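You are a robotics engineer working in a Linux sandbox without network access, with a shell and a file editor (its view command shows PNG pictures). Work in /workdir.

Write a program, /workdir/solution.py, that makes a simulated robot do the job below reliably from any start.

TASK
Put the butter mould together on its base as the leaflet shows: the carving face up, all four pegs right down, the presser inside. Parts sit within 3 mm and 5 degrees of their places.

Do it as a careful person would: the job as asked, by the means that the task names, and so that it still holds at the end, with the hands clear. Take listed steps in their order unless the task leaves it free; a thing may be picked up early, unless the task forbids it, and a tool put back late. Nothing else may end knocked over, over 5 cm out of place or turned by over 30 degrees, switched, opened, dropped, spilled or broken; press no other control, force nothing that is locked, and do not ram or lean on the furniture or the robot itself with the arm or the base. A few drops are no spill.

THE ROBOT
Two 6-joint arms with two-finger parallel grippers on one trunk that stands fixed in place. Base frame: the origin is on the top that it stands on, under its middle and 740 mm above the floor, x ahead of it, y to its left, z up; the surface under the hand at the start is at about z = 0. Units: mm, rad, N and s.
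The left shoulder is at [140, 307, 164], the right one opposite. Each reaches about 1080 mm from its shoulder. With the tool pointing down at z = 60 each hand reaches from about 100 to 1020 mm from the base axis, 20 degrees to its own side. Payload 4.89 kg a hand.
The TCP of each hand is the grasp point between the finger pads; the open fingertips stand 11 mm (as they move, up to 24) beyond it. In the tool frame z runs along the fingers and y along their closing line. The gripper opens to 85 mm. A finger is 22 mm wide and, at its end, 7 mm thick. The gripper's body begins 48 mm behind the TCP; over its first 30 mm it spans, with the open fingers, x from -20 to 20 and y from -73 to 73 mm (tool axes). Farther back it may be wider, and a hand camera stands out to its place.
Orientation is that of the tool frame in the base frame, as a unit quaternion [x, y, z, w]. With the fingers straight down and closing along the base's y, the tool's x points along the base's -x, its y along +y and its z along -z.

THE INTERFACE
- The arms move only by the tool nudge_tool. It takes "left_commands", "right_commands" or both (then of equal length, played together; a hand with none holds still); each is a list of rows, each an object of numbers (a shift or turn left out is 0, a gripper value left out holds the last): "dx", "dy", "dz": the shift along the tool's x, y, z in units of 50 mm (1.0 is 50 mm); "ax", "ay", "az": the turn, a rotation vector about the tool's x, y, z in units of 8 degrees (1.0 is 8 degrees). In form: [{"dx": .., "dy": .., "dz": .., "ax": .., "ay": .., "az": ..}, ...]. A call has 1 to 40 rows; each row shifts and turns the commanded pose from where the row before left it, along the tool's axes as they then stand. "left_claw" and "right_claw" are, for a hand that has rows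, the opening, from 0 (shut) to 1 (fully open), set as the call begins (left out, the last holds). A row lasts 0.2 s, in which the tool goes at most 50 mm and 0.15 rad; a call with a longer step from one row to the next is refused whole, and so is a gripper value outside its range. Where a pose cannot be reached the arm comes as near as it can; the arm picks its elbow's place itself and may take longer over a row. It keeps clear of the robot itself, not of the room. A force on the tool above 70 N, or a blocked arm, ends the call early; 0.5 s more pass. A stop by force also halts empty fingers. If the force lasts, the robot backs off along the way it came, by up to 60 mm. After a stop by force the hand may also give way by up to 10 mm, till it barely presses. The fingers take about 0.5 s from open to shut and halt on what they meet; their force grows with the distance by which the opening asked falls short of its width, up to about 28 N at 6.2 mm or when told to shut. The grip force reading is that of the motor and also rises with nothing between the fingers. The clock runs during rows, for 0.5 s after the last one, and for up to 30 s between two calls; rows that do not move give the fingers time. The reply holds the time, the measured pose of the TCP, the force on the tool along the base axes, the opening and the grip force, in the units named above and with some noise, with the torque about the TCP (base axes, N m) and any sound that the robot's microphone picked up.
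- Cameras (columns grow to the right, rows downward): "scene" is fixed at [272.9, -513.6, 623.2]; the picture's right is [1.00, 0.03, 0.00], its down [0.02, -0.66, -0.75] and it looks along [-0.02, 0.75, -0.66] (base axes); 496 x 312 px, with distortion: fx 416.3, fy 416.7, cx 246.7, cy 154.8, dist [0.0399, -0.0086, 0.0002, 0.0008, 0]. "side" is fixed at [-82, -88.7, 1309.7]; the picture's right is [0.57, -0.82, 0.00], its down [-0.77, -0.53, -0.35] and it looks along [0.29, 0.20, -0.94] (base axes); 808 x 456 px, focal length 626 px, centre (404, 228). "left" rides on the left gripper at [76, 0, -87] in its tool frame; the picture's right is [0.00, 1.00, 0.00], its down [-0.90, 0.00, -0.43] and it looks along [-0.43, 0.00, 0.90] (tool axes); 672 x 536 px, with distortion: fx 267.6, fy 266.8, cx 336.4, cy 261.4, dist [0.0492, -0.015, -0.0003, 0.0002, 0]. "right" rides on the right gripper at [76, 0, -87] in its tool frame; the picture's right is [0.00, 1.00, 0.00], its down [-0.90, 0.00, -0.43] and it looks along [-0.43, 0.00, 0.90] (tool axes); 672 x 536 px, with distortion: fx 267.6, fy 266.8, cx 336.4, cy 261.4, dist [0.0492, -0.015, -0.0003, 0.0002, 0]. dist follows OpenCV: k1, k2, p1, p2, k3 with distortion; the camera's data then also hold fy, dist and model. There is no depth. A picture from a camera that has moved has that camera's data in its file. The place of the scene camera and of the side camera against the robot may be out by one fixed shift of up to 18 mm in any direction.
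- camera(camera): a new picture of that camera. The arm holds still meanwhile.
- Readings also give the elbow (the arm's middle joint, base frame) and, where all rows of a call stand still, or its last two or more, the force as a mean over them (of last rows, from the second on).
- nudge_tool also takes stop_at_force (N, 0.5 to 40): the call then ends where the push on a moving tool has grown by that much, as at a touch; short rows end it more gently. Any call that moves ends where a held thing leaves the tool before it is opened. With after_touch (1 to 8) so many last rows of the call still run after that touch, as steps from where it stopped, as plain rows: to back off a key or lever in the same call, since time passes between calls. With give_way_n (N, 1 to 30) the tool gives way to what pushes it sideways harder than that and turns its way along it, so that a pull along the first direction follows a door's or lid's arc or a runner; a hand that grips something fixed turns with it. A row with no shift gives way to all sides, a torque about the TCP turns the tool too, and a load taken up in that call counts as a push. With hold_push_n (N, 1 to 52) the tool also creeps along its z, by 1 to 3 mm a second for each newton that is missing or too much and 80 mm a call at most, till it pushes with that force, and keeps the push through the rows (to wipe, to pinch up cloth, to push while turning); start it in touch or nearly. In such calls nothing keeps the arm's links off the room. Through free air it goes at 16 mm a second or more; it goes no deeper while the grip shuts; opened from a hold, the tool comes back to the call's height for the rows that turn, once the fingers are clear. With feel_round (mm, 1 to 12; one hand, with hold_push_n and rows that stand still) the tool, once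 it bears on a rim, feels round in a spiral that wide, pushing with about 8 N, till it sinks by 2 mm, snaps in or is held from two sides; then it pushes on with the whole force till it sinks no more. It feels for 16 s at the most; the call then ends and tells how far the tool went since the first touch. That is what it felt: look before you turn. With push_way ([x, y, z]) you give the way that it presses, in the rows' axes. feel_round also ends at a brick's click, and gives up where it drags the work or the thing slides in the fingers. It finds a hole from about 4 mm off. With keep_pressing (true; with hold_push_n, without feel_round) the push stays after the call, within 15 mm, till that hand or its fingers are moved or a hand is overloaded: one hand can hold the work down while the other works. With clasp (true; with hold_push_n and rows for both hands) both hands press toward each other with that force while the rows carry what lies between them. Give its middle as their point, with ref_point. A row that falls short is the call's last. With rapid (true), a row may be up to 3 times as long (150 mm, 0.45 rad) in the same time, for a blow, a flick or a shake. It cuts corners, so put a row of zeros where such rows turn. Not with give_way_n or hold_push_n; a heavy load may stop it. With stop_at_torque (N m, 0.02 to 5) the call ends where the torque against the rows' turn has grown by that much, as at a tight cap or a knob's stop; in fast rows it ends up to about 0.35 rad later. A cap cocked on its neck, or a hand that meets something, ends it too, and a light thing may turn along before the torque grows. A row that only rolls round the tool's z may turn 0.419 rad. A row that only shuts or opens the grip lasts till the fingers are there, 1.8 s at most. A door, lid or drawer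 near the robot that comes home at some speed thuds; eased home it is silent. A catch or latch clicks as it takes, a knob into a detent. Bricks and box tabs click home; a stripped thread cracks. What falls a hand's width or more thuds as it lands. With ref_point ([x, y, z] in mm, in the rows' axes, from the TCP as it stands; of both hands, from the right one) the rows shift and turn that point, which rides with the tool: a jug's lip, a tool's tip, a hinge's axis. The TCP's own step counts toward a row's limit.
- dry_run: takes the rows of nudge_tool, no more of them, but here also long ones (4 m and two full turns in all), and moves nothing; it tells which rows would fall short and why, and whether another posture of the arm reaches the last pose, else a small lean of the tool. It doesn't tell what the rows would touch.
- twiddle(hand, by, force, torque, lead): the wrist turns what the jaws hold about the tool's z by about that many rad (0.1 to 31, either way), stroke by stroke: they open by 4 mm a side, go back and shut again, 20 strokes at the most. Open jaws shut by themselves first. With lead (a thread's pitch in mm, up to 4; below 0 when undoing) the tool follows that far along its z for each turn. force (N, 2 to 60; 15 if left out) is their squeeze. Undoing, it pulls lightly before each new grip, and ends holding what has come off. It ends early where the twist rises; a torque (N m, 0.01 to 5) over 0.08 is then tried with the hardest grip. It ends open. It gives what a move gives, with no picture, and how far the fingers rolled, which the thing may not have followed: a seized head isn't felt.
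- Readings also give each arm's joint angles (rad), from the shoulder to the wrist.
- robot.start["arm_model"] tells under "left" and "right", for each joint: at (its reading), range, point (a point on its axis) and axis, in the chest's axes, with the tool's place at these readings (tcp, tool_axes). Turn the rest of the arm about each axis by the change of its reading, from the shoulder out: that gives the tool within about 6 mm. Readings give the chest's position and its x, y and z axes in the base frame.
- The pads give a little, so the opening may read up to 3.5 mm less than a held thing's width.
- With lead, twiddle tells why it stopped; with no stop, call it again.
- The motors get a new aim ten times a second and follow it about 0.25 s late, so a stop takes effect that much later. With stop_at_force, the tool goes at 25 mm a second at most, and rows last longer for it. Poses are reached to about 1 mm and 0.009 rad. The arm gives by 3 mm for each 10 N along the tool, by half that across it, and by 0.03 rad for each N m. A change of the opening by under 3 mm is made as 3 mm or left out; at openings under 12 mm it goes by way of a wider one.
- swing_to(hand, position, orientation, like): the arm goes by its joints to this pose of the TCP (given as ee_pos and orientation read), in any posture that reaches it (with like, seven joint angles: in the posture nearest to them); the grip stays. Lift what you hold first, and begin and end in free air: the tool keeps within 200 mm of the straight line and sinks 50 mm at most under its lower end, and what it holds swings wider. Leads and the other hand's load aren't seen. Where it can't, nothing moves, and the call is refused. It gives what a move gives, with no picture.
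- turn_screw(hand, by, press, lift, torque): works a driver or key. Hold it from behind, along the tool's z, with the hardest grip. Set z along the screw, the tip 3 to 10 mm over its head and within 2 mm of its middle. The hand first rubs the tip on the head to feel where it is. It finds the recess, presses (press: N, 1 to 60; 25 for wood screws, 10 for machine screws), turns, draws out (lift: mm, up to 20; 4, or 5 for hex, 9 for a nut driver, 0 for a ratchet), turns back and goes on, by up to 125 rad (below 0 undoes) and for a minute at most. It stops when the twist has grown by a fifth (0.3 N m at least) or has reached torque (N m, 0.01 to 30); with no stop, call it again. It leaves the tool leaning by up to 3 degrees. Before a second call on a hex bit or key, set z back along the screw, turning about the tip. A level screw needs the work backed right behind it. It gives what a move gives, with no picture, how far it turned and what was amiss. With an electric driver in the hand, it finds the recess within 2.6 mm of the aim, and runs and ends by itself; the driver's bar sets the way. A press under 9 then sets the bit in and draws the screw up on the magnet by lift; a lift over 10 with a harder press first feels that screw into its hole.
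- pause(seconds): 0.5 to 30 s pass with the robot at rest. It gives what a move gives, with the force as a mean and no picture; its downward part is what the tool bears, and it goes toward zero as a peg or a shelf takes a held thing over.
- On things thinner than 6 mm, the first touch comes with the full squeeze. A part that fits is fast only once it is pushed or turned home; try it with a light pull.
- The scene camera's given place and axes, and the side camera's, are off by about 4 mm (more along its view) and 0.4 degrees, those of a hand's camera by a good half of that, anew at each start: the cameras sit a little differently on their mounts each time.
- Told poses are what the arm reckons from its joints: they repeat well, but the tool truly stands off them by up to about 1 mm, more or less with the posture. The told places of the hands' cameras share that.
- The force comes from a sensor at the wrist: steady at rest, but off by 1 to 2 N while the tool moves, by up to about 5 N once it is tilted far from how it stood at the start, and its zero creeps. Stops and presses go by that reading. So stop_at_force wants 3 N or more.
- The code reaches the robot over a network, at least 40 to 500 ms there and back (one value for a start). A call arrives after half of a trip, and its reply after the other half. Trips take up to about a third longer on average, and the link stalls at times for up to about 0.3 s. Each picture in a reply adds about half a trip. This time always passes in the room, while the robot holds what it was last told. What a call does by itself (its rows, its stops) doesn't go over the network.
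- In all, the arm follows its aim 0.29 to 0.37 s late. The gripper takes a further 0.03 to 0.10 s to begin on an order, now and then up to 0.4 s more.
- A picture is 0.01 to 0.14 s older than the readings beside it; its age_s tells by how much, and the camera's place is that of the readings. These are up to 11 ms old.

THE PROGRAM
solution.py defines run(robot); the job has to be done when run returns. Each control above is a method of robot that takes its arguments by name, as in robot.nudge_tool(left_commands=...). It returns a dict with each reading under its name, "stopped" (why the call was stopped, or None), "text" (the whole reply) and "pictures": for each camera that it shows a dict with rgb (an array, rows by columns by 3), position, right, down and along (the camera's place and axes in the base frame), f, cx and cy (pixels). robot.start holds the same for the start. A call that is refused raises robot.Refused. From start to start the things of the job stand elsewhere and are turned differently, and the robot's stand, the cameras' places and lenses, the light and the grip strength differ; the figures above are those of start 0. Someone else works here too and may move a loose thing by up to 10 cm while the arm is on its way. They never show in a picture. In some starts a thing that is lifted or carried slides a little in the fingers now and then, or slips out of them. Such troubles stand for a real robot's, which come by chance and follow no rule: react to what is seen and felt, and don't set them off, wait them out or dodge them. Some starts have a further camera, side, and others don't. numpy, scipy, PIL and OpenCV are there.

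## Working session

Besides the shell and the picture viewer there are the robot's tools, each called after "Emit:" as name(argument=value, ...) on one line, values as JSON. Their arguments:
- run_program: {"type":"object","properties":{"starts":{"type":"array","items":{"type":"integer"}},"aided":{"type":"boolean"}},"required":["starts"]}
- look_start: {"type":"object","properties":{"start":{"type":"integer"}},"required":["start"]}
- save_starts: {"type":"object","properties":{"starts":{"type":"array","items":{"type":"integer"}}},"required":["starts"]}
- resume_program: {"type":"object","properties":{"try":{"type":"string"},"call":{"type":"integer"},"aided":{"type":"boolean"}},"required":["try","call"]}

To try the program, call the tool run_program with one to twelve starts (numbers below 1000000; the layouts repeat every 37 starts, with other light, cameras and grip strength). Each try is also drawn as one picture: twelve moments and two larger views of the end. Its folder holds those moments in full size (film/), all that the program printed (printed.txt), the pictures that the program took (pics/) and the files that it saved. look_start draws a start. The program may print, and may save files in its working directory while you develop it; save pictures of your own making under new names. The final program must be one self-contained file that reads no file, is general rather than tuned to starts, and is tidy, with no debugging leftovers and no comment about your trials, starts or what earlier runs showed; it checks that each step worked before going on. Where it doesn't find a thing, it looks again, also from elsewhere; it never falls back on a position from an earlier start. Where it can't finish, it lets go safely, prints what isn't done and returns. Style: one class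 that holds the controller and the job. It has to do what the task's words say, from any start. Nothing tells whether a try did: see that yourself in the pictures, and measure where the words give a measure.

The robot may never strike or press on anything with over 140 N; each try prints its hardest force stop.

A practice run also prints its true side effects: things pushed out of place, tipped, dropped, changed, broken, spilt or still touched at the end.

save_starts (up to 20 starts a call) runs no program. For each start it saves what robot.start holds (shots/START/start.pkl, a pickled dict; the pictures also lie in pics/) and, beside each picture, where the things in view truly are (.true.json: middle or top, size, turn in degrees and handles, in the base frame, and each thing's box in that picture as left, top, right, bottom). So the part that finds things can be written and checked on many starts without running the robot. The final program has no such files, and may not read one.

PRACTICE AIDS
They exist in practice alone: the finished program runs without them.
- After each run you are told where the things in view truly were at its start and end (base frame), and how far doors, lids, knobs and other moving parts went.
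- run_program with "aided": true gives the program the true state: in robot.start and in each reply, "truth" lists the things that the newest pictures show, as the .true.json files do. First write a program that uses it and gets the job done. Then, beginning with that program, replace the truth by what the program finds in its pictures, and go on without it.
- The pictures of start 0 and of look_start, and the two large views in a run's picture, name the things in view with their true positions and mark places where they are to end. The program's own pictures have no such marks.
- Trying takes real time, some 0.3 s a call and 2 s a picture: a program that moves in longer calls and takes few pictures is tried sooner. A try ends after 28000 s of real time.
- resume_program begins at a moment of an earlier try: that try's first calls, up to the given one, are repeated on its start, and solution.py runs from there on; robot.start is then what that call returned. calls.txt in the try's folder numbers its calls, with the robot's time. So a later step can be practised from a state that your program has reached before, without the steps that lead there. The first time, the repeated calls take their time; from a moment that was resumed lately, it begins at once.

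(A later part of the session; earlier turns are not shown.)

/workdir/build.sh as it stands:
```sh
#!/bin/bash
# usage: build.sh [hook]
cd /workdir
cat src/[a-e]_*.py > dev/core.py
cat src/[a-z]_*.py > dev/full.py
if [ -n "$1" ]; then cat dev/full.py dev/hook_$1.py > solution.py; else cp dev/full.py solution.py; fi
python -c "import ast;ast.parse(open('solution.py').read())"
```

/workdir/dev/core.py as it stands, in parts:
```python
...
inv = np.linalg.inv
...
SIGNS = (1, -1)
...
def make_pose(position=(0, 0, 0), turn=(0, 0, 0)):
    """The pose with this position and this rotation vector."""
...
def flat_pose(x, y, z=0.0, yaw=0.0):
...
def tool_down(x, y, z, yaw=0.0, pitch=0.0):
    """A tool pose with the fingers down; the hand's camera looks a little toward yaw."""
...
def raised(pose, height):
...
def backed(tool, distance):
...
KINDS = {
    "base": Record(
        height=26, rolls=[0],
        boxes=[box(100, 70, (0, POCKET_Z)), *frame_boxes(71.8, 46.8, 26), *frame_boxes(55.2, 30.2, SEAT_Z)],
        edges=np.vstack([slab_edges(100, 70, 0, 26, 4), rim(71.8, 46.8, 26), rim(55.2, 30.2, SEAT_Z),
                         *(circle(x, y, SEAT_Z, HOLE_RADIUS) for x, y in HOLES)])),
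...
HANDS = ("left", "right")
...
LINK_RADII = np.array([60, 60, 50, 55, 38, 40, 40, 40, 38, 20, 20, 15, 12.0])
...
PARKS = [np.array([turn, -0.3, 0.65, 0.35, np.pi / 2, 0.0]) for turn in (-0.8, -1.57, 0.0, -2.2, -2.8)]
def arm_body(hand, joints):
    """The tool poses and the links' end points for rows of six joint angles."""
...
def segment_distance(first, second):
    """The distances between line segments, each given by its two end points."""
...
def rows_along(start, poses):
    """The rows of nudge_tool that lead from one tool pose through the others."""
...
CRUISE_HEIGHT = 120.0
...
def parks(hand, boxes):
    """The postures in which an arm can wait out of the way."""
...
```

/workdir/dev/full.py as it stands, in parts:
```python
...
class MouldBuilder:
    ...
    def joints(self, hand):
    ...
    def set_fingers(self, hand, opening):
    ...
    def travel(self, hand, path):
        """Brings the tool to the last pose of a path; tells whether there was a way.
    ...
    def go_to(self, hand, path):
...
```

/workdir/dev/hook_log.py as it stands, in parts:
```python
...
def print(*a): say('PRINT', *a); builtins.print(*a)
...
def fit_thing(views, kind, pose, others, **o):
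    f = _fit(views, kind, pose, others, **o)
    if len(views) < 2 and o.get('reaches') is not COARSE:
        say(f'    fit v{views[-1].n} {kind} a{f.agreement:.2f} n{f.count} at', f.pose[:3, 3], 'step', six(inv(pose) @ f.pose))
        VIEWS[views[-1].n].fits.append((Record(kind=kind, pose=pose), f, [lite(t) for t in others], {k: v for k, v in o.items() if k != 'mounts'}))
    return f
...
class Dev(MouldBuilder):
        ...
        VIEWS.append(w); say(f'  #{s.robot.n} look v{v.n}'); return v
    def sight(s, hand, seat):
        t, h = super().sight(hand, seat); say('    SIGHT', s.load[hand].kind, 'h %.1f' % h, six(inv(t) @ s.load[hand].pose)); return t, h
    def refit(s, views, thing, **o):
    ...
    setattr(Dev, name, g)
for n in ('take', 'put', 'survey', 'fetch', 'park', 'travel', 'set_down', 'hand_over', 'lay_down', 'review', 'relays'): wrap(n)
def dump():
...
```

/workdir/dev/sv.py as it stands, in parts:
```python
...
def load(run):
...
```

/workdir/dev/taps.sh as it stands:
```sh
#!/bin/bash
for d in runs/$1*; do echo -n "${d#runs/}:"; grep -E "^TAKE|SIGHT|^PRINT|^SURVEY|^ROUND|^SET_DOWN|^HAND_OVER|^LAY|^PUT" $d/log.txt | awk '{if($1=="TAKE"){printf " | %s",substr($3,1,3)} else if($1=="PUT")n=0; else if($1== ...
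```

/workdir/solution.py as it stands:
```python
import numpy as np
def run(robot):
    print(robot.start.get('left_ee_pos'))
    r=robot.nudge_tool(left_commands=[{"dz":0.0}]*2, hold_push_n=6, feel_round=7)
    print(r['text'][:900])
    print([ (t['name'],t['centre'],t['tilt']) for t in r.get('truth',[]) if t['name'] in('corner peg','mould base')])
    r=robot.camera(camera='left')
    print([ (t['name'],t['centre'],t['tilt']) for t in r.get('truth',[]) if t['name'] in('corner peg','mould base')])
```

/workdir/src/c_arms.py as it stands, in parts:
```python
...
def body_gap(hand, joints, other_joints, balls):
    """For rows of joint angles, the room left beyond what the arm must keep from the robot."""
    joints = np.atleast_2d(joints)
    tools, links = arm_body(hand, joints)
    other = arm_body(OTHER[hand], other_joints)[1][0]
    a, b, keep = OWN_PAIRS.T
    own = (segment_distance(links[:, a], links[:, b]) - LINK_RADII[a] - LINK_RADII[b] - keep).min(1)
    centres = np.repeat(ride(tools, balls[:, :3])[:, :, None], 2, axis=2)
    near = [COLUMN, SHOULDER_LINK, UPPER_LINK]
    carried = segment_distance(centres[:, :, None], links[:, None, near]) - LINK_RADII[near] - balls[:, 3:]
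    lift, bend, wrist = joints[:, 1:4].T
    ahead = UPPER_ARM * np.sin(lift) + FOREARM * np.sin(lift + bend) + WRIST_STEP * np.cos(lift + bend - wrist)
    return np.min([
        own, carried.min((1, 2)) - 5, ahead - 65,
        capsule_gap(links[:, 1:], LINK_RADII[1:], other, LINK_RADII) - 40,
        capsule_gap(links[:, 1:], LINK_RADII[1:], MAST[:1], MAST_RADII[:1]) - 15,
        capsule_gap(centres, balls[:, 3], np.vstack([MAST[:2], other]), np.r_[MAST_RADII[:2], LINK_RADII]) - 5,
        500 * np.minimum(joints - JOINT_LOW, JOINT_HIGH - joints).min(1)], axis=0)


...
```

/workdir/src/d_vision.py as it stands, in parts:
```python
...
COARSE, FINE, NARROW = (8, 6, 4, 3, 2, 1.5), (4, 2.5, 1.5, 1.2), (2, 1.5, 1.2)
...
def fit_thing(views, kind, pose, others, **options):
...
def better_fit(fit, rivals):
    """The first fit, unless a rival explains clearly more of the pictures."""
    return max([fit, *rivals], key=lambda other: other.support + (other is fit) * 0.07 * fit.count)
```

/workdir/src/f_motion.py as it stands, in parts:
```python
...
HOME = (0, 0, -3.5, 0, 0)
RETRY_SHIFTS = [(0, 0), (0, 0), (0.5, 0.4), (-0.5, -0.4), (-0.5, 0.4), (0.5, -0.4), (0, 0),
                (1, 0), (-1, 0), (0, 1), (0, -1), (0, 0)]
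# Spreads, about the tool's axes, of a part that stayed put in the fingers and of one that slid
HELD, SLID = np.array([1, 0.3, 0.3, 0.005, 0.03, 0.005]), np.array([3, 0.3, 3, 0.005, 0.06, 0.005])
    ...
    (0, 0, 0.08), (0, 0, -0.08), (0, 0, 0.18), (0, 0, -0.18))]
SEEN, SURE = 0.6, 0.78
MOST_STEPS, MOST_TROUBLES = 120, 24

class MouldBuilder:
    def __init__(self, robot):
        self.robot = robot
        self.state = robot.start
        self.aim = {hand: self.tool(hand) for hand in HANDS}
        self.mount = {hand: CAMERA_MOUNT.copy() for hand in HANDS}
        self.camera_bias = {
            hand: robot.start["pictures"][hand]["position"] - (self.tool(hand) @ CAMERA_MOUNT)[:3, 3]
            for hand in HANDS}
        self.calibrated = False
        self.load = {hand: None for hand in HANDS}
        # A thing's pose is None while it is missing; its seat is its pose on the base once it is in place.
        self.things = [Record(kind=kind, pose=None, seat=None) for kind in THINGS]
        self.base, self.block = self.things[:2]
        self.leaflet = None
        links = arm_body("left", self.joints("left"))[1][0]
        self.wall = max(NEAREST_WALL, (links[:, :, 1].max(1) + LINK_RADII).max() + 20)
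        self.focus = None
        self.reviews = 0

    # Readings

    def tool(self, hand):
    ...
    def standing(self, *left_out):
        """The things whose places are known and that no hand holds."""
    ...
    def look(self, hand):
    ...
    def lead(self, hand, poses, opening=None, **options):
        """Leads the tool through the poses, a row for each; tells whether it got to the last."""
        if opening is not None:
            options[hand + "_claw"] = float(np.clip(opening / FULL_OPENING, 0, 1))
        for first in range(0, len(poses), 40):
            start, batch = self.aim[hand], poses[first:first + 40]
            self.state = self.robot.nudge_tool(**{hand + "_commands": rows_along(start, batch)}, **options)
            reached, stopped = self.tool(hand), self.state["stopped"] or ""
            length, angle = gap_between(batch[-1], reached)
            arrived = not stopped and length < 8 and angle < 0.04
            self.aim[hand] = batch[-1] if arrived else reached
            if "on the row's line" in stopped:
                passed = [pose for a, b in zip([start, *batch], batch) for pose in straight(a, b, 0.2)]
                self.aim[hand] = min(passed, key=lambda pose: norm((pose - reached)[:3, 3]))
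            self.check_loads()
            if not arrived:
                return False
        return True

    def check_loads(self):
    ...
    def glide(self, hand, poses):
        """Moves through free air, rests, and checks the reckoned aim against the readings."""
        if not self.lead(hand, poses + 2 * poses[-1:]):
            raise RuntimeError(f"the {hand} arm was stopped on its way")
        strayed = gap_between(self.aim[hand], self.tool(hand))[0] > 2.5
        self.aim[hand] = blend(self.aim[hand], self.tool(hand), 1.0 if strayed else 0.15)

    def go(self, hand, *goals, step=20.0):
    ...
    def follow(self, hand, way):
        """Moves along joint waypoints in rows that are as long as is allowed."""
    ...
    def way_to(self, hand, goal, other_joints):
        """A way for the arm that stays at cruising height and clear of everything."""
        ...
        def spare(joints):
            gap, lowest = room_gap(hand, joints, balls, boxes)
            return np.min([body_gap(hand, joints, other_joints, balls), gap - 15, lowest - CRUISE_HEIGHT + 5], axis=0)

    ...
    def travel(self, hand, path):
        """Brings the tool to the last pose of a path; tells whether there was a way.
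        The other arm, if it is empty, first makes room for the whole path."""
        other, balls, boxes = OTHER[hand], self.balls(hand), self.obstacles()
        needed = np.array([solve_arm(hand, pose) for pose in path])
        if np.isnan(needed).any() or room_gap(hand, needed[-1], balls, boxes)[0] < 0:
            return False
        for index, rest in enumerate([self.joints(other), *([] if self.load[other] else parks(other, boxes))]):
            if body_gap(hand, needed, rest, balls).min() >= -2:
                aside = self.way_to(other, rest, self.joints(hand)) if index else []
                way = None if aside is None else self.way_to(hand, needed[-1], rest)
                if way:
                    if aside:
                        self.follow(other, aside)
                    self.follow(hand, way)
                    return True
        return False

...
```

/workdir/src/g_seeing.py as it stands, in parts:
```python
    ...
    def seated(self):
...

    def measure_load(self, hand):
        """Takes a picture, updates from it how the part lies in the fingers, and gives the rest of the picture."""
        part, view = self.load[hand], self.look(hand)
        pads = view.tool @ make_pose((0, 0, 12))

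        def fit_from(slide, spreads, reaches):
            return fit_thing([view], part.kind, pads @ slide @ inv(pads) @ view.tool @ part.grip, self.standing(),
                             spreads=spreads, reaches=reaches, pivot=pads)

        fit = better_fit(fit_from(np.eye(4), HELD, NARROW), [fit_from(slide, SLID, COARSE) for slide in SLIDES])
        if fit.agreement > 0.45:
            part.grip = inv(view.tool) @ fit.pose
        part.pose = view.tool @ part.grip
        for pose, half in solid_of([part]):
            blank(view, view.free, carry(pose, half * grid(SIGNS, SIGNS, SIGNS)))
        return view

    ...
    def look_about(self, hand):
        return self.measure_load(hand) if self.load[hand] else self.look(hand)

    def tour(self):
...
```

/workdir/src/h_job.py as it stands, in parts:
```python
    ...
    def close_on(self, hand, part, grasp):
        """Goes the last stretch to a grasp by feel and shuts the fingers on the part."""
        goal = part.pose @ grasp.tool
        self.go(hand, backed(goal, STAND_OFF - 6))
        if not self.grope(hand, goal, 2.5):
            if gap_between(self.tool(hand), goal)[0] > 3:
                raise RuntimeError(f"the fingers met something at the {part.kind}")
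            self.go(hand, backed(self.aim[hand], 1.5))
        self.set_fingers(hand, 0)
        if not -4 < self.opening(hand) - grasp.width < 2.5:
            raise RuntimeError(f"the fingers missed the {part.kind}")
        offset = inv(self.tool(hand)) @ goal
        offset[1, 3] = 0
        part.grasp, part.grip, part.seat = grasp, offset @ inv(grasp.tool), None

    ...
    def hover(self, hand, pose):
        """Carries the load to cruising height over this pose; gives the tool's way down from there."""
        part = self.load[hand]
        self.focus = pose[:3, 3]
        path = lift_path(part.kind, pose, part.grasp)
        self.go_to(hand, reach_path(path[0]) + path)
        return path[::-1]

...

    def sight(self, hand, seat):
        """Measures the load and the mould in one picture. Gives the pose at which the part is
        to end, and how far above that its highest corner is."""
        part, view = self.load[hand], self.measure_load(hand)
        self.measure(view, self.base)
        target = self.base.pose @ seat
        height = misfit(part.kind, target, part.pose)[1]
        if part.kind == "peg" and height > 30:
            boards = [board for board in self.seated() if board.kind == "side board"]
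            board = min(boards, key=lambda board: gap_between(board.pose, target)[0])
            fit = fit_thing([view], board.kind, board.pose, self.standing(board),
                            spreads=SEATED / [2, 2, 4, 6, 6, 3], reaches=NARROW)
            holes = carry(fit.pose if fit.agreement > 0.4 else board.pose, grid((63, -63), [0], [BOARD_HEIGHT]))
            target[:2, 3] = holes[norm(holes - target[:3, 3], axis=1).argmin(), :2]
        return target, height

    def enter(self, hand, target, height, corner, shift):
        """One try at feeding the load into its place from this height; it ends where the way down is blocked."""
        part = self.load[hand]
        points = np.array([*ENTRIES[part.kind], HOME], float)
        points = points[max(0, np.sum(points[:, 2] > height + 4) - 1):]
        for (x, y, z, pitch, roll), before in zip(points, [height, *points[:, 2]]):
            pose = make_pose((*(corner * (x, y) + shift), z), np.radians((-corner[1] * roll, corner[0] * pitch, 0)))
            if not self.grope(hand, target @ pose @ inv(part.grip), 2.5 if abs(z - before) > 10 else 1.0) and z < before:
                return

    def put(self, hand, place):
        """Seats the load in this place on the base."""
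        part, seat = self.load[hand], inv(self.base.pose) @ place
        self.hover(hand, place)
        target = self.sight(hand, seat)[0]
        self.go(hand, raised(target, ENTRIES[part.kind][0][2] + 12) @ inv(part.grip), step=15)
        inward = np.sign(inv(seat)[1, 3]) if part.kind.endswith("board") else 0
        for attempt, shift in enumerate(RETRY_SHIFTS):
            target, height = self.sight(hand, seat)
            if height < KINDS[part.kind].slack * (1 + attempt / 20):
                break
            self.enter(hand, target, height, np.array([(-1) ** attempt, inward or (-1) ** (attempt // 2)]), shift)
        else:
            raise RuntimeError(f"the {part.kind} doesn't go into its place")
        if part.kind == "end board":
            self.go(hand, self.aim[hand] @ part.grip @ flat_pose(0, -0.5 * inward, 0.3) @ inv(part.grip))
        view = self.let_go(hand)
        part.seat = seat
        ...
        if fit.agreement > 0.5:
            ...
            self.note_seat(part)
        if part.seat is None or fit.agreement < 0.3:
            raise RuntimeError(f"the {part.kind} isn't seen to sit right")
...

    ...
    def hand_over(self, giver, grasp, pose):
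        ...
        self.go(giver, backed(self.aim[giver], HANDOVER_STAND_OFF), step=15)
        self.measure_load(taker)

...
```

```bash
cd /workdir && python - <<'E'
import re
def sub(f,a,b):
    s=open(f).read(); assert s.count(a)==1,(f,a,s.count(a)); open(f,'w').write(s.replace(a,b))
s=open('src/f_motion.py').read()
a=s.index("# Spreads, about the tool's axes"); b=s.index("SEEN, SURE")
s=s[:a]+'''# Spreads, about the tool's axes, of a part that was just gripped and of one that stayed put in the fingers
GRIPPED, HELD = np.array([0.7, 0.4, 0.3, 0.01, 0.01, 0.005]), np.array([0.2, 0.2, 0.3, 0.005, 0.006, 0.005])
# A held part slides by its weight, and it turns between the pads only where it meets something.
SLIDES = [(flat_pose(0, 0, drop), HELD * [1, 1, 10, 1, 0.7, 1]) for drop in np.arange(-5, 13, 2.5)]
TURNS = [(make_pose(turn=(0, sign * angle, 0)), HELD * [1.5, 1, 1.5, 1, 8, 1])
         for angle in (0.03, 0.08, 0.14, 0.2) for sign in SIGNS]
'''+s[b:]
s=s.replace('''RETRY_SHIFTS = [(0, 0), (0, 0), (0.5, 0.4), (-0.5, -0.4), (-0.5, 0.4), (0.5, -0.4), (0, 0),
                (1, 0), (-1, 0), (0, 1), (0, -1), (0, 0)]''','''RETRY_SHIFTS = [(0, 0), (0, 0), (0.5, 0.4), (-0.5, -0.4), (-0.5, 0.4), (0.5, -0.4), (1, 0), (-1, 0), (0, 0)]''')
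open('src/f_motion.py','w').write(s)
s=open('src/g_seeing.py').read()
a=s.index("    def measure_load"); b=s.index("        if fit.agreement > 0.45:\n            part.grip")
s=s[:a]+'''    def measure_load(self, hand, spreads=HELD, changes=SLIDES):
        """Takes a picture, updates from it how the part lies in the fingers, and gives the rest of the picture."""
        part, view = self.load[hand], self.look(hand)
        pads = view.tool @ make_pose((0, 0, 12), (0, np.arctan2(-view.tool[2, 0], -view.tool[2, 2]), 0))

        def fit_from(change, spreads, reaches):
            return fit_thing([view], part.kind, pads @ change @ inv(pads) @ view.tool @ part.grip, self.standing(),
                             spreads=spreads, reaches=reaches, pivot=pads)

        fit = better_fit(fit_from(np.eye(4), spreads, NARROW), [fit_from(*change, FINE) for change in changes])
'''+s[b:]
open('src/g_seeing.py','w').write(s)
sub('src/d_vision.py',"    return max([fit, *rivals], key=lambda other: other.support + (other is fit) * 0.07 * fit.count)",
"    return max([fit, *rivals], key=lambda other: 3 * other.support - other.count + (other is fit) * (6 + fit.count / 10))")
sub('src/h_job.py',"        self.measure_load(hand)\n        self.go(hand, *lift_path","        self.measure_load(hand, GRIPPED, [])\n        self.go(hand, *lift_path")
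sub('src/h_job.py',"        self.measure_load(taker)","        self.measure_load(taker, GRIPPED)")
sub('src/h_job.py',"    def sight(self, hand, seat):","    def sight(self, hand, seat, touched=False):")
sub('src/h_job.py',"        part, view = self.load[hand], self.measure_load(hand)\n","        part = self.load[hand]\n        view = self.measure_load(hand, HELD, SLIDES + TURNS if touched and part.kind != \"peg\" else SLIDES)\n")
sub('src/h_job.py',"            target, height = self.sight(hand, seat)\n","            target, height = self.sight(hand, seat, attempt > 0)\n")
sub('src/h_job.py',"""            self.enter(hand, target, height, np.array([(-1) ** attempt, inward or (-1) ** (attempt // 2)]), shift)
""","""            if part.kind == "peg" and attempt % 3 == 2:
                self.feel_for_hole(hand, target)
            else:
                self.enter(hand, target, height, np.array([(-1) ** attempt, inward or (-1) ** (attempt // 2)]), shift)
""")
sub('src/h_job.py',"    def put(self, hand, place):",'''    def feel_for_hole(self, hand, target):
        """Lets a peg that bears on a rim circle under a light push. If it sinks, it is where the hole is."""
        part, height = self.load[hand], self.tool(hand)[2, 3]
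        self.lead(hand, [self.aim[hand]] * 2, hold_push_n=6, feel_round=3.5)
        self.aim[hand] = tool = self.tool(hand)
        if height - tool[2, 3] > 6:
            part.grip = inv(tool) @ flat_pose(*(target - tool @ part.grip)[:2, 3]) @ tool @ part.grip

    def put(self, hand, place):''')
sub('src/h_job.py',"        if part.seat is None or fit.agreement < 0.3:","        if part.seat is None or fit.agreement < 0.55:")
sub('dev/hook_log.py',"    def sight(s, hand, seat):\n        t, h = super().sight(hand, seat)","    def sight(s, hand, seat, *a):\n        t, h = super().sight(hand, seat, *a)")
sub('dev/hook_log.py',"o.get('reaches') is not COARSE:","o.get('reaches') is not COARSE and not ('pivot' in o and o['reaches'] is FINE):")
sub('dev/hook_log.py',"'review', 'relays')","'review', 'relays', 'feel_for_hole')")
E
cat dev/hook_log.py > dev/hook_feel.py; cat >> dev/hook_feel.py <<'E'
_enter = Dev.enter
OFF = [(2.5, 0), (0, -2.5), (-1.5, 1.5), (0, 3)]
def enter(s, hand, target, height, corner, shift):
    if s.load[hand].kind == 'peg' and height > 60:
        shift = OFF[sum(p.kind == 'peg' for p in s.seated())]
    return _enter(s, hand, target, height, corner, shift)
Dev.enter = enter
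E
./build.sh feel
```

```text
(no output)
```

Emit:
run_program(starts=[17], aided=true)

```text
start 17: the program ran to its end; ended at 596 s after 264 calls; force stops 0; side effects: none; picture: runs/020_start17/film.png
truly, at the start (base frame, mm): mould base middle [328.0, 154.0, 13.0], turned 173.0 degrees; carved plate middle [171.0, 302.0, 7.0], turned -26.0 degrees; end board middle [110.0, -42.0, 28.0], turned -10.0 degrees; side board middle [99.0, 208.0, 28.0], turned 4.0 degrees; end board middle [185.0, 113.0, 28.0], turned 91.0 degrees; side board middle [339.0, 364.0, 28.0], turned 170.0 degrees; corner peg middle [405.0, 11.0, 49.0], turned -108.0 degrees; corner peg middle [389.0, -37.0, 49.0], turned -108.0 degrees; corner peg middle [374.0, -85.0, 49.0], turned -108.0 degrees; corner peg middle [358.0, -132.0, 49.0], turned -108.0 degrees; butter presser middle [234.0, -165.0, 42.0], turned -84.0 degrees; buttermilk basin middle [600.0, -310.0, 43.0], turned -90.0 degrees; leaflet middle [587.0, 101.0, 133.0], turned -87.0 degrees; peg block middle [381.0, -61.0, 18.0], turned -108.0 degrees; butter paddle middle [480.0, 624.0, 7.0], turned 93.0 degrees
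truly, at the end (base frame, mm): mould base middle [328.0, 154.0, 13.0], turned 173.0 degrees; carved plate middle [327.0, 154.0, 25.0], turned -7.0 degrees; end board middle [391.0, 146.0, 50.0], turned 83.0 degrees; side board middle [323.0, 116.0, 50.0], turned -7.0 degrees; end board middle [265.0, 162.0, 50.0], turned 83.0 degrees; side board middle [332.0, 192.0, 50.0], turned -7.0 degrees; corner peg middle [260.0, 124.0, 53.0], turned -65.0 degrees; corner peg middle [201.0, 26.0, 6.0], turned -55.0 degrees; corner peg middle [374.0, -84.0, 49.0], turned -108.0 degrees; corner peg middle [358.0, -132.0, 49.0], turned -108.0 degrees; butter presser middle [234.0, -165.0, 42.0], turned -84.0 degrees
the peg doesn't go into its place
the left arm was stopped on its way
the left arm was stopped on its way
the left arm was stopped on its way
the left arm was stopped on its way
the left arm was stopped on its way
the left arm was stopped on its way
the peg had to be put down
Not in place: peg, presser
```

```bash
cd /workdir && dev/taps.sh 020; L=runs/020_start17/log.txt; n=$(grep -n "^TAKE.*peg" $L | head -1 | cut -d: -f1); tail -n +$n $L | grep -v "fit v\|refit\|SEAT" | cut -c1-200 | head -150
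```

```text
020_start17: SURVEY | pla 3.5 1.0 | end 0.2 | end 0.3 | sid -0.1 | sid 0.6 | peg 65.1 65.1 65.1 0.4 | peg 65.3 65.3 65.5 65.4 65.5 65.5 65.7 65.8 [ the peg doesn't go into its place] ROUND [ the left arm was stopped on its way] SURVEY [ the left arm was stopped on its way] SURVEY [ the left arm was stopped on its way] SURVEY [ the left arm was stopped on its way] SURVEY [ the left arm was stopped on its way] SURVEY [ the left arm was stopped on its way] LAY_DOWN [ the peg had to be put down] [ Not in place: peg, presser]
TAKE right peg w15 c0.0 tilt0
TRAVEL right
  #175 t397.5 r rows15  pos [403.3  10.9 143.1] F [ 0.1 -0.1 -0.1] w 22.8 g 0 
  #176 t399.2 r rows4 {'right_c': 0.29} pos [403.3  11.  143. ] F [ 0.2 -0.1  0. ] w 26.0 g 0 
  #177 look v48
  #178 t400.9 r rows3  pos [404.7  10.6 137.3] F [-0.7 -1.1 -0.1] w 26.0 g 0 
  #179 look v49
  #180 t402.5 r rows3  pos [404.6  10.7 130.7] F [ 0.1 -0.4  0.3] w 26.0 g 0 
  #181 t405.7 r rows12 {'stop_at': 5.0} pos [404.5  10.6 100.9] F [-0.5 -0.1  1.1] w 26.0 g 0 
  #182 t407.5 r rows4 {'right_c': 0.0} pos [404.5  10.6 101. ] F [-0.3  0.1  1.4] w 14.8 g 44 
  #183 look v50
  #184 t411.1 r rows13  pos [404.7  11.  214.8] F [ 0.6 -0.4  0.3] w 14.8 g 43 
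PUT right
TRAVEL right
  #185 t414.0 r rows10  pos [260.9 124.6 214.8] F [ 0.1 -0.9  0.1] w 14.8 g 43 
  #186 look v51
    SIGHT peg h 110.1 [ -0.62   0.19 110.09   0.02  -0.26   0.08]
  #187 t416.0 r rows4  pos [259.8 125.9 184.9] F [-0.1 -0.7 -0.3] w 14.8 g 43 
  #188 look v52
    SIGHT peg h 80.1 [ 1.12  0.49 80.13  0.   -0.42  0.  ]
  #189 t418.1 r rows5 {'stop_at': 5.0} pos [259.6 127.9 173.8] F [ 0.1 -0.4  0.8] w 14.8 g 44 
  #190 t419.6 r rows10 {'stop_at': 5.0} pos [259.8 128.3 170. ] F [ 0.1 -0.2  0.5] w 14.8 g 44 in row 4 (right hand): the force on the tool changed by as muc
  #191 look v53
    SIGHT peg h 65.1 [ 3.33 -0.35 65.1  -0.08 -0.43  0.04]
  #192 t421.6 r rows4 {'stop_at': 5.0} pos [259.6 128.2 172.8] F [ 0.5 -0.3  0.1] w 14.8 g 44 
  #193 t423.0 r rows11 {'stop_at': 5.0} pos [259.6 128.5 170.1] F [ 0.1 -0.5  1.1] w 14.8 g 44 in row 4 (right hand): the force on the tool changed by as muc
  #194 look v54
    SIGHT peg h 65.1 [ 3.41 -0.29 65.08 -0.03 -0.47  0.02]
FEEL_FOR_HOLE right
  #195 t440.9 r rows2 {'hold_pu': 6, 'feel_ro': 3.5} pos [261.2 129.  168.9] F [-1.4 -0.9  7.9] w 14.8 g 43 
      TEXT the right tool went since the first touch: [1.4, 0.4, -1.0]
  #196 look v55
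    RIVAL peg a0.67->0.75 n104 [-0.49  0.13  0.77  0.1   0.19 -0.  ]
    SIGHT peg h 65.1 [ 3.67 -1.31 65.07  0.44 -0.25  1.18]
  #197 t443.6 r rows8 {'stop_at': 5.0} pos [260.7 127.2 169. ] F [-0.4 -0.2 -0.5] w 14.8 g 44 
  #198 t446.6 r rows11 {'stop_at': 5.0} pos [260.8 126.7 144.5] F [ 0.  -1.1  0.5] w 14.8 g 44 
  #199 t449.8 r rows12 {'stop_at': 5.0} pos [260.8 126.5 117.3] F [-0.2 -1.8  0.9] w 14.8 g 44 
  #200 t452.0 r rows8 {'stop_at': 5.0} pos [261.  126.7 104.3] F [ 0.  -1.2  0.6] w 14.8 g 44 in row 8 (right hand): the force on the tool changed by as muc
  #201 look v56
    SIGHT peg h 0.4 [ 1.44 -0.43  0.37 -0.11 -0.1  -1.02]
  #202 t454.1 r rows4 {'right_c': 0.26} pos [260.9 126.6 104.3] F [ 0.  -0.6  0.1] w 22.4 g 0 
  #203 t456.0 r rows6  pos [260.  127.2 139.8] F [ 0.  -1.   0.2] w 22.4 g 0 
  #204 look v57
  #205 t457.7 r rows3  pos [260.3 127.  144. ] F [ 0.3 -0.4 -0.1] w 22.4 g 0 
FETCH peg
TAKE right peg w15 c0.0 tilt0
TRAVEL right
  #206 t460.7 r rows10  pos [386.9 -39.3 142.7] F [ 0.1 -0.6  0.1] w 22.4 g 0 
  #207 t462.3 r rows4 {'right_c': 0.29} pos [386.9 -39.3 142.7] F [ 0.2 -0.7 -0.2] w 25.2 g 0 
  #208 look v58
  #209 t463.9 r rows3  pos [389.6 -36.3 137.4] F [-0.2 -0.8  0.3] w 25.2 g 0 
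  #210 look v59
  #211 t465.6 r rows3  pos [389.7 -36.3 131. ] F [ 0.  -0.4 -0.4] w 25.2 g 0 
  #212 t468.9 r rows13 {'stop_at': 5.0} pos [389.9 -36.3 101.7] F [-0.1 -0.2  0.2] w 25.2 g 0 
  #213 t470.7 r rows4 {'right_c': 0.0} pos [389.9 -36.3 101.8] F [ 0.5 -0.1  1. ] w 14.8 g 44 
  #214 look v60
  #215 t474.3 r rows13  pos [390.7 -35.7 215.2] F [-0.2  0.   0.1] w 14.8 g 43 
PUT right
TRAVEL right
  #216 t476.8 r rows11  pos [274.4 199.2 215.4] F [-0.5 -0.7  0. ] w 14.8 g 44 
      TEXT right hand out of reach, approached as far as the arm can: row 8 (row 8: the arm would meet the other arm; short by 3.0 mm and 0.0 rad)
  #217 look v61
    SIGHT peg h 110.1 [ -0.03  -4.14 110.08   0.19  -0.12   0.48]
  #218 t478.8 r rows4  pos [271.7 202.  186.1] F [ 0.1 -0.6  0.1] w 14.8 g 44 
  #219 look v62
    SIGHT peg h 80.9 [ 0.29 -0.61 80.92 -0.12 -0.04 -0.38]
  #220 t481.1 r rows6 {'stop_at': 5.0} pos [274.1 201.3 173.8] F [-0.5  0.4 -0.6] w 14.8 g 44 
  #221 t482.5 r rows11 {'stop_at': 5.0} pos [274.2 201.2 170.4] F [ 0.1 -1.1  0.7] w 14.8 g 44 in row 4 (right hand): the force on the tool changed by as muc
  #222 look v63
    SIGHT peg h 65.3 [ 1.23 -2.91 65.27  0.07  0.01 -0.38]
  #223 t484.4 r rows4 {'stop_at': 5.0} pos [274.2 201.3 173.5] F [ 0.2 -0.2  0. ] w 14.8 g 44 
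  #224 t485.8 r rows11 {'stop_at': 5.0} pos [274.3 201.3 170.4] F [-0.6 -0.2  1. ] w 14.8 g 44 in row 4 (right hand): the force on the tool changed by as muc
  #225 look v64
    SIGHT peg h 65.3 [ 1.25 -2.73 65.26  0.14 -0.02 -0.37]
FEEL_FOR_HOLE right
  #226 t503.5 r rows2 {'hold_pu': 6, 'feel_ro': 3.5} pos [275.3 200.2 169.3] F [-1.1  1.1  5.4] w 14.8 g 43 
      TEXT the right tool went since the first touch: [1.6, -1.0, -1.1]
  #227 look v65
    RIVAL peg a0.58->0.66 n100 [-0.43  0.03  1.21 -0.01  0.14 -0.  ]
    SIGHT peg h 65.5 [ 3.14 -3.35 65.49  0.16 -0.53 -0.97]
  #228 t506.0 r rows7 {'stop_at': 5.0} pos [273.9 198.7 169.4] F [-0.7 -0.2  0.5] w 14.8 g 44 
  #229 t507.2 r rows11 {'stop_at': 5.0} pos [273.9 198.8 169.4] F [-1.1 -0.5  0.7] w 14.8 g 44 in row 3 (right hand): the force on the tool changed by as muc
  #230 look v66
    SIGHT peg h 65.4 [-1.15 -3.51 65.44 -0.03  0.64  0.65]
  #231 t508.9 r rows3 {'stop_at': 5.0} pos [273.7 198.8 172.1] F [ 0.2 -0.9  0.4] w 14.8 g 44 
  #232 t510.4 r rows11 {'stop_at': 5.0} pos [274.  199.2 169.4] F [ 0.5 -0.3  0.3] w 14.8 g 44 in row 4 (right hand): the force on the tool changed by as muc
  #233 look v67
    SIGHT peg h 65.5 [-0.39 -3.71 65.51 -0.2   0.32  0.66]
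FEEL_FOR_HOLE right
  #234 t528.1 r rows2 {'hold_pu': 6, 'feel_ro': 3.5} pos [274.9 198.5 168.2] F [-0.7  0.2  4. ] w 14.8 g 44 
      TEXT the right tool went since the first touch: [1.0, -0.9, -0.9]
  #235 look v68
    RIVAL peg a0.75->0.79 n101 [-0.29  0.01  0.73 -0.01  0.05 -0.  ]
    SIGHT peg h 65.5 [-0.58 -4.83 65.51 -0.42  0.54  0.26]
  #236 t530.2 r rows5 {'stop_at': 5.0} pos [273.8 198.8 169. ] F [ 0.  -0.1  0.4] w 14.8 g 44 
  #237 t531.5 r rows11 {'stop_at': 5.0} pos [273.9 198.8 168.4] F [0.2 0.  1.2] w 14.8 g 44 in row 3 (right hand): the force on the tool changed by as muc
  #238 look v69
    SIGHT peg h 65.7 [-1.47 -3.64 65.68  0.01  0.54  0.29]
  #239 t533.2 r rows3 {'stop_at': 5.0} pos [274.1 200.  171.5] F [-0.6 -0.4  0.1] w 14.8 g 44 
  #240 t534.5 r rows10 {'stop_at': 5.0} pos [274.2 200.  168.3] F [ 0.  -0.2  0.3] w 14.8 g 44 in row 3 (right hand): the force on the tool changed by as muc
  #241 look v70
    SIGHT peg h 65.8 [ 0.09 -3.32 65.75 -0.18  0.18  0.28]
FEEL_FOR_HOLE right
  #242 t552.2 r rows2 {'hold_pu': 6, 'feel_ro': 3.5} pos [275.1 198.7 167.5] F [-1.6  0.6  4.6] w 14.8 g 44 
      TEXT the right tool went since the first touch: [1.1, -1.5, -0.6]
PRINT the peg doesn't go into its place
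REVIEW
  #243 t554.2 r rows6  pos [275.5 198.2 210.2] F [ 0.1 -0.4 -0.3] w 14.8 g 44 
ROUND [328.3  154.79  13.  ]
TRAVEL right
  #244 t555.2 l rows18  pos [199.  521.8 696. ] F [ 0.1  0.8 -0.3] w 22.8 g 0 
      TEXT left hand out of reach, approached as far as the arm can: row 1 (row 1: the arm would meet the other arm; short by 10.0 mm and 0.052 rad)
PRINT the left arm was stopped on its way
REVIEW
  #245 t556.6 r rows3  pos [275.5 198.2 210.1] F [ 0.3 -0.5 -0.5] w 14.8 g 44 
SURVEY
PARK left
  #246 t557.6 l rows10  pos [199.  521.8 696. ] F [-0.3  0.3 -0.3] w 22.8 g 0 
      TEXT left hand out of reach, approached as far as the arm can: row 1 (row 1: the arm would meet the other arm; short by 19.0 mm and 0.105 rad)
PRINT the left arm was stopped on its way
REVIEW
  #247 t559.0 r rows3  pos [275.5 198.2 210.1] F [ 0.2 -0.5 -0.2] w 14.8 g 44 
SURVEY
PARK left
  #248 t560.0 l rows10  pos [199.  521.8 696. ] F [ 0.   0.5 -0.1] w 22.8 g 0 
      TEXT left hand out of reach, approached as far as the arm can: row 1 (row 1: the arm would meet the other arm; short by 19.0 mm and 0.105 rad)
PRINT the left arm was stopped on its way
REVIEW
  #249 t561.3 r rows3  pos [275.4 198.2 210.1] F [ 0.1 -0.6 -0.3] w 14.8 g 44 
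SURVEY
PARK left
  #250 t562.3 l rows10  pos [199.  521.8 696. ] F [ 0.   0.4 -0.5] w 22.8 g 0 
      TEXT left hand out of reach, approached as far as the arm can: row 1 (row 1: the arm would meet the other arm; short by 19.0 mm and 0.105 rad)
PRINT the left arm was stopped on its way
REVIEW
  #251 t563.7 r rows3  pos [275.5 198.2 210.1] F [ 0.  -0.5 -0.2] w 14.8 g 44 
SURVEY
PARK left
  #252 t564.7 l rows10  pos [199.  521.8 696. ] F [ 0.   0.6 -0.1] w 22.8 g 0 
      TEXT left hand out of reach, approached as far as the arm can: row 1 (row 1: the arm would meet the other arm; short by 19.0 mm and 0.105 rad)
PRINT the left arm was stopped on its way
REVIEW
  #253 t566.1 r rows3  pos [275.5 198.2 210.1] F [ 0.  -0.5 -0.5] w 14.8 g 44 
SURVEY
PARK left
  #254 t567.1 l rows10  pos [199.  521.8 696. ] F [-0.3  0.5 -0.4] w 22.8 g 0 
      TEXT left hand out of reach, approached as far as the arm can: row 1 (row 1: the arm would meet the other arm; short by 19.0 mm and 0.105 rad)
PRINT the left arm was stopped on its way
  #255 t568.5 r rows3  pos [275.5 198.2 210.1] F [ 0.  -0.4 -0.5] w 14.8 g 44 
  #256 t569.9 r rows3  pos [275.5 198.2 210.1] F [-0.1 -0.6 -0.2] w 14.8 g 43 
```

```bash
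cd /workdir && cat > /tmp/q.py <<'E'
import sys; sys.path[:0]=['.','dev']
from core import *
import pickle
np.set_printoptions(suppress=True,precision=2,linewidth=200)
V=pickle.load(open('runs/020_start17/views.pkl','rb'))
for n in (51,61,62,70):
    v=V[n]; L=arm_body('left',v.joints['left'])[1][0]; R=arm_body('right',v.joints['right'])[1][0]
    D=segment_distance(L[:,None],R[None])-LINK_RADII[:,None]-LINK_RADII
    o=np.dstack(np.unravel_index(np.argsort(D.ravel()),D.shape))[0][:5]
    print(n,v.joints,[(int(a),int(b),round(D[a,b])) for a,b in o])
print(L[:3],R[5:10])
E
python /tmp/q.py; ls dev; grep -ln "other arm" dev/* runs/*/printed.txt runs/*/log.txt 2>/dev/null
```

```text
51 {'left': array([-1.56, -0.3 ,  0.65,  0.35,  1.57,  0.01]), 'right': array([ 0.98,  0.22,  1.67,  1.88,  1.57, -0.99])} [(3, 7, 105), (2, 6, 109), (2, 7, 109), (3, 6, 110), (2, 8, 146)]
61 {'left': array([-1.56, -0.3 ,  0.65,  0.35,  1.57,  0.01]), 'right': array([1.03, 0.39, 1.44, 1.82, 1.57, 0.1 ])} [(2, 7, 51), (2, 6, 52), (3, 7, 55), (3, 6, 65), (2, 10, 79)]
62 {'left': array([-1.56, -0.3 ,  0.65,  0.35,  1.57,  0.01]), 'right': array([1.04, 0.42, 1.47, 1.89, 1.57, 0.13])} [(2, 7, 53), (2, 6, 54), (3, 7, 70), (2, 10, 83), (3, 6, 84)]
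70 {'left': array([-1.56, -0.3 ,  0.65,  0.35,  1.57,  0.01]), 'right': array([1.03, 0.42, 1.51, 1.95, 1.57, 0.11])} [(2, 7, 62), (2, 6, 62), (3, 7, 86), (2, 10, 92), (2, 8, 95)]
[[[ 60.   420.     4.  ]
  [ 60.   420.   184.  ]]

 [[ 98.   419.59 164.  ]
  [217.99 418.29 164.  ]]

 [[197.99 418.51 164.  ]
  [196.72 300.31 546.13]]] [[[348.07  37.61 410.27]
  [227.83 109.32 410.27]]

 [[216.7  104.32 410.2 ]
  [278.17 207.38 411.04]]

 [[272.92 198.7  430.97]
  [273.68 199.23 310.97]]

 [[273.69 199.24 308.97]
  [274.04 199.48 253.97]]

 [[229.67 132.61 266.4 ]
  [221.7  138.65 266.38]]]
chk.py
common.py
core.py
fingers.py
full.py
hook_feel.py
hook_log.py
hook_survey.py
kin.py
leaf.py
lib0.py
meas.py
meas2.py
mv.py
probe.py
sv.py
t1.py
t10.py
t11.py
t12.py
t13.py
t14.py
t15.py
t16.py
t17.py
t18.py
t19.py
t2.py
t20.py
t21.py
t22.py
t3.py
t4.py
t5.py
t6.py
t7.py
t8.py
t9.py
taps.sh
tri.py
dev/core.py
dev/full.py
runs/013_start4/log.txt
runs/020_start17/log.txt
```

```bash
cd /workdir && cat > dev/ed.py <<'E'
def sub(f,a,b):
    f=f if '/' in f else 'src/'+f
    s=open(f).read(); assert s.count(a)==1,(f,a,s.count(a)); open(f,'w').write(s.replace(a,b))
def cut(f,a,b,new=''):
    f=f if '/' in f else 'src/'+f
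    s=open(f).read(); assert s.count(a)==1,(f,a,s.count(a)); i=s.index(a); j=s.index(b,i+1); open(f,'w').write(s[:i]+new+s[j:])
E
python - <<'E'
import sys; sys.path[:0]=['dev']
from ed import *
cut('h_job.py',"    def feel_for_hole","    def put(")
cut('h_job.py',"        for attempt, shift in enumerate(RETRY_SHIFTS):","        else:\n            raise RuntimeError(f\"the {part.kind} doesn't go",'''        for attempt in range(TRIES):
            target, height = self.sight(hand, seat, attempt > 0)
            if height < KINDS[part.kind].slack * (1 + part.tries / 30):
                break
            self.enter(hand, target, height, inward)
''')
sub('h_job.py','''    def enter(self, hand, target, height, corner, shift):
        """One try at feeding the load into its place from this height; it ends where the way down is blocked."""
        part = self.load[hand]
''','''    def enter(self, hand, target, height, inward):
        """One try at feeding the load into its place from this height; it ends where the way down is blocked.
        Each try leads with another corner and aims a little farther out on a spiral."""
        part = self.load[hand]
        corner = np.array([(-1) ** part.tries, inward or (-1) ** (part.tries // 2)])
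        shift = 0.4 * np.sqrt(max(part.tries - 1, 0)) * np.array([np.cos(2.4 * part.tries), np.sin(2.4 * part.tries)])
        part.tries += 1
''')
sub('h_job.py',"part.grasp, part.grip, part.seat = grasp, offset @ inv(grasp.tool), None","part.grasp, part.grip, part.seat, part.tries = grasp, offset @ inv(grasp.tool), None, 0")
cut('f_motion.py',"RETRY_SHIFTS","# Spreads","")
sub('f_motion.py',"MOST_STEPS, MOST_TROUBLES = 120, 24","TRIES, MOST_STEPS, MOST_TROUBLES = 9, 120, 24")
sub('c_arms.py',"other, LINK_RADII) - 40,","other, LINK_RADII) - 55,")
sub('f_motion.py',"        self.reviews = 0\n","        self.reviews = 0\n        self.caution = 0\n")
sub('f_motion.py','''        if not self.lead(hand, poses + 2 * poses[-1:]):
''','''        if not self.lead(hand, poses + 2 * poses[-1:]):
            self.caution = min(self.caution + 10, 40)
''')
sub('f_motion.py',"            return np.min([body_gap(hand, joints, other_joints, balls), gap - 15, lowest - CRUISE_HEIGHT + 5], axis=0)",
"            body = body_gap(hand, joints, other_joints, balls) - self.caution\n            return np.min([body, gap - 15, lowest - CRUISE_HEIGHT + 5], axis=0)")
cut('f_motion.py',"        for index, rest in enumerate([self.joints(other)","        return False\n\n    def go_to",'''        rests = [self.joints(other), *([] if self.load[other] else parks(other, boxes))]
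        gaps = np.array([body_gap(hand, needed, rest, balls).min() for rest in rests])
        for index in np.argsort(-np.minimum(gaps, 10 + self.caution), kind="stable")[:np.sum(gaps > -2)]:
            aside = self.way_to(other, rests[index], self.joints(hand)) if index else []
            way = None if aside is None else self.way_to(hand, needed[-1], rests[index])
            if way:
                if aside:
                    self.follow(other, aside)
                self.follow(hand, way)
                return True
''')
sub('dev/hook_log.py',", 'feel_for_hole')",")")
E
rm dev/hook_feel.py; ./build.sh log; cat dev/t9.py; (time python dev/t9.py $(seq 0 18) > /tmp/t9a.txt) 2>/tmp/ta & python dev/t9.py $(seq 19 36) > /tmp/t9b.txt; wait; cat /tmp/t9a.txt /tmp/t9b.txt | cut -c1-220
```

```text
from common import *
def room(s):
    b=[t for t in truth(s) if 'basin' in t['name']][0]
    return [box((690,900),2000,2000),box(2000,(max(595,b['centre'][1]+1210),2000),2000),box(2000,2000,(-50,0)),BRACKET]
J={h:PARKS[0] for h in HANDS}
if __name__=='__main__':
  t0=time.time()
  for k in('plate','end board','side board','peg','presser'): print(k,len(grasps(k)),end=' ')
  print(time.time()-t0)
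  for s in [int(a) for a in sys.argv[1:]] or range(37):
    TT=true_things(s); base=[t for t in TT if t.kind=='base'][0]; o=[]; t0=time.time(); R=room(s)
    for kind in('plate','end board','side board','peg','presser'):
        free=[base.pose@f for f in seats(kind)]
        for th in sorted([t for t in TT if t.kind==kind],key=lambda t:norm((t.pose-base.pose)[:3,3])):
            boxes=R+solid_of([t for t in TT if t is not th])
            b=best_take(kind,th.pose,J,boxes,lambda h,g,j,l:best_leave(h,kind,g,j,free,boxes,l))
            if b:
                g=b.grasp; l=best_leave(b.hand,kind,g,solve_arm(b.hand,th.pose@g.tool),free,boxes)
                c=g.cost+40*tilt(g.tool)
                o.append(f'{b.hand[0]}'+(f'[{kind[:3]} c{g.cost:.0f} w{g.width} p{np.degrees(tilt(g.tool)):.0f}]' if c>2 else '')); th.pose=l.pose
                free=[f for f in free if norm((f-l.pose)[:3,3])>5]
            else:
                pk=best_take(kind,th.pose,J,boxes,lambda *a:Record(cost=0))
                o.append(f'<{kind} NONE {th.pose[:2,3]} {pk and (pk.hand,pk.grasp.cost,tilt(pk.grasp.tool))}>'); th.pose=free.pop(0)
    print(s,' '.join(o),'%.1f'%(time.time()-t0))
plate 944 end board 928 side board 1198 peg 1104 presser 372 0.46109580993652344
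0 l[pla c6 w59 p0] r l r l r l r r l 18.0
1 r r[end c3 w16 p15] r l r r r r r l 12.5
2 <plate NONE [ 93. 287.] None> l l l l r r r r l 36.9
3 r l l l r r r r r l 13.6
4 r l l r l r r r r l 11.7
5 r l l l r[sid c5 w16 p0] r l r r l 11.2
6 r l l l l r r r r l 15.4
7 r l[end c3 w16 p0] l l l r r r r l[pre c0 w32 p15] 12.7
8 l l l r[sid c21 w16 p0] l r r r r l 19.0
9 l l l r r r l r r l 14.0
10 l l l r l r r r r l 17.2
11 l l r[end c3 w16 p0] l l r r r l[peg c0 w15 p15] l[pre c0 w32 p15] 34.1
12 l l l l[sid c5 w16 p30] l r r r r l 20.6
13 r l l l l r r r r l 14.2
14 r l l l r[sid c5 w16 p15] r l r r l 18.1
15 r r r l l r r r r r[pre c0 w32 p15] 15.9
16 l l r l l l r r r l 19.2
17 r l l l r r l r r l 15.0
18 r l l r l r r r r l 11.4
plate 944 end board 928 side board 1198 peg 1104 presser 372 0.4724748134613037
19 r l[end c3 w16 p15] l l l r r r r r 11.6
20 r[pla c8 w59 p0] r l l l r r r r l 19.9
21 l l l l r r r r r l[pre c0 w32 p15] 15.1
22 r[pla c14 w59 p0] l l l r r r r r l[pre c0 w32 p15] 16.2
23 l l l <side board NONE [144. 293.] ('left', np.float64(5.0), np.float64(0.7853981633974484))> l[sid c5 w16 p0] r r r r l 25.3
24 l[pla c6 w59 p0] l r l l r r r r l 19.1
25 r[pla c6 w59 p0] r r l l[sid c5 w16 p15] l l r r l 13.6
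26 r l l l r[sid c0 w16 p30] r r r l l 25.5
27 <plate NONE [168. 303.] None> l l l l r r r r l 47.4
28 r r l l l l r r r l 14.2
29 l[pla c21 w59 p45] r r l r r r r r[peg c0 w15 p15] l 53.8
30 r l r l l r l r r l 15.5
31 r l l l l[sid c5 w16 p0] r r r r r 13.7
32 r l l l l r r r r l 12.0
33 r[pla c8 w59 p15] l l l l l r r r l 20.9
34 r l l r[sid c5 w16 p0] l r l r r l 14.0
35 r[pla c26 w59 p15] l l l l r r r r l 25.1
36 l[pla c14 w59 p15] l l l l r r r r l 20.9
```

```bash
cd /workdir && cat dev/probe.py | head -60; grep -h "other arm" runs/013_start4/log.txt | head -3; grep -l "fall short" runs/*/printed.txt; grep -h "fall short" runs/*/printed.txt | head -5 | cut -c1-400
```

```text
import sys; sys.path.insert(0,'dev')
from kin import *
import pickle,glob,re,collections
np.set_printoptions(suppress=True,precision=1,linewidth=200)
L=pickle.load(open(glob.glob('runs/008*/log.pkl')[0],'rb'))
print(collections.Counter(re.sub(r'[\d.]+','#',l['text']) for l in L))
B=collections.defaultdict(list);OK=collections.defaultdict(lambda:999)
for l in L:
    oc=solve_arm('left',*l['other'])[1]
    m=re.search(r'\(row (\d): (.*?); short by ([\d.]+) mm and ([\d.]+) rad',l['text'])
    rv=Rot.from_matrix(l['R0'].T@l['R1']).as_rotvec()
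    def at(t):
        if t<=1: return l['p0']+t*(l['mid']-l['p0']),l['R0']@Rot.from_rotvec(rv*t).as_matrix()
        return l['mid']+(t-1)*(l['p1']-l['mid']),l['R1']
    end=2
    if m:
        r=int(m[1]); Ln=np.linalg.norm((l['mid']-l['p0']) if r==1 else (l['p1']-l['mid'])); end=r-float(m[3])/Ln
        s=solve_arm('right',*at(end))
        if s:
            g=gaps(s[1],oc)[0]; B[(m[2][:45],g[1],g[2])].append(round(g[0]))
            if g[0]>50: print(m[2],at(end)[0],s[0],g)
    for t in np.arange(0,end-0.05,0.1).tolist()+([2] if not m else []):
        s=solve_arm('right',*at(t))
        if s:
            for g in gaps(s[1],oc)[:4]: OK[g[1:]]=min(OK[g[1:]],round(g[0]))
for k in sorted(B): print(k,sorted(B[k]))
print({k:v for k,v in OK.items() if v<45})
      TEXT right hand out of reach, approached as far as the arm can: row 5 (row 5: the arm would meet the other arm; short by 15.0 mm and 0.0 rad)
runs/003_start0/printed.txt
{'stopped': None, 'text': "right hand would fall short: row 3, 4 (row 3: the arm would meet the robot's body; short by 84.0 mm and 0.0 rad; another posture of the arm reaches the last pose)", 'right hand would fall short': "row 3, 4 (row 3: the arm would meet the robot's body; short by 84.0 mm and 0.0 rad; another posture of the arm reaches the last pose)", 'truth': [{'name': 'mould base', 'centre
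```

```bash
cd /workdir && cat > dev/hook_probe.py <<'E'

import pickle
def run(robot):
    m = MouldBuilder(robot); m.wall = 850; rnd = np.random.default_rng(1); log = []
    for h in HANDS: m.go(h, raised(m.aim[h], 100), step=40)
    m.set_fingers('right', 25); m.set_fingers('left', 25)
    m.go_to('right', [tool_down(300, -100, 200, 0)])
    def probe(goals):
        start = m.aim['right']
        for mid, goal in goals:
            t = robot.dry_run(right_commands=rows_along(start, [mid, goal]))['text']
            log.append(dict(start=start, mid=mid, goal=goal, text=t.split('\n')[0], left=m.joints('left'), right=m.joints('right')))
    for park in PARKS[:4]:
        m.follow('left', m.way_to('left', park, m.joints('right')))
        goals = []
        for i in range(70):
            z, yaw, pitch = rnd.choice([30, 60, 150, 220]), rnd.uniform(-1.2, 2.9), rnd.choice([0, 0, 0, 0.4, -0.4, 0.7, -0.7])
            goals.append((tool_down(rnd.uniform(200, 450), 0, z, yaw, pitch), tool_down(rnd.uniform(50, 330), 420, z, yaw, pitch)))
        probe(goals)
    m.follow('left', m.way_to('left', PARKS[0], m.joints('right')))
    m.go_to('right', [tool_down(300, -250, 300, 0)])
    for yaw in (90, -90):
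        held = tool_down(330, 60, 200, np.radians(yaw), np.radians(45 * np.sign(yaw)))
        if held[1, 2] > 0: held = tool_down(330, 60, 200, np.radians(yaw), -np.radians(45 * np.sign(yaw)))
        if not m.travel('left', [held]): print('no', yaw); continue
        goals = []
        for i in range(70):
            lean = make_pose(turn=(rnd.uniform(0.3, 1.0), 0, 0))
            R = lean @ tool_down(0, 0, 0, rnd.choice([0, np.pi / 2, np.pi, -np.pi / 2]))
            g = flat_pose(*(held @ make_pose((rnd.uniform(-40, 40), 0, rnd.uniform(-10, 50))))[:3, 3]) @ R
            goals.append((backed(g, 200), backed(g, -30)))
        probe(goals)
    pickle.dump(log, open('probe.pkl', 'wb'))
E
./build.sh probe
```

```text
(no output)
```

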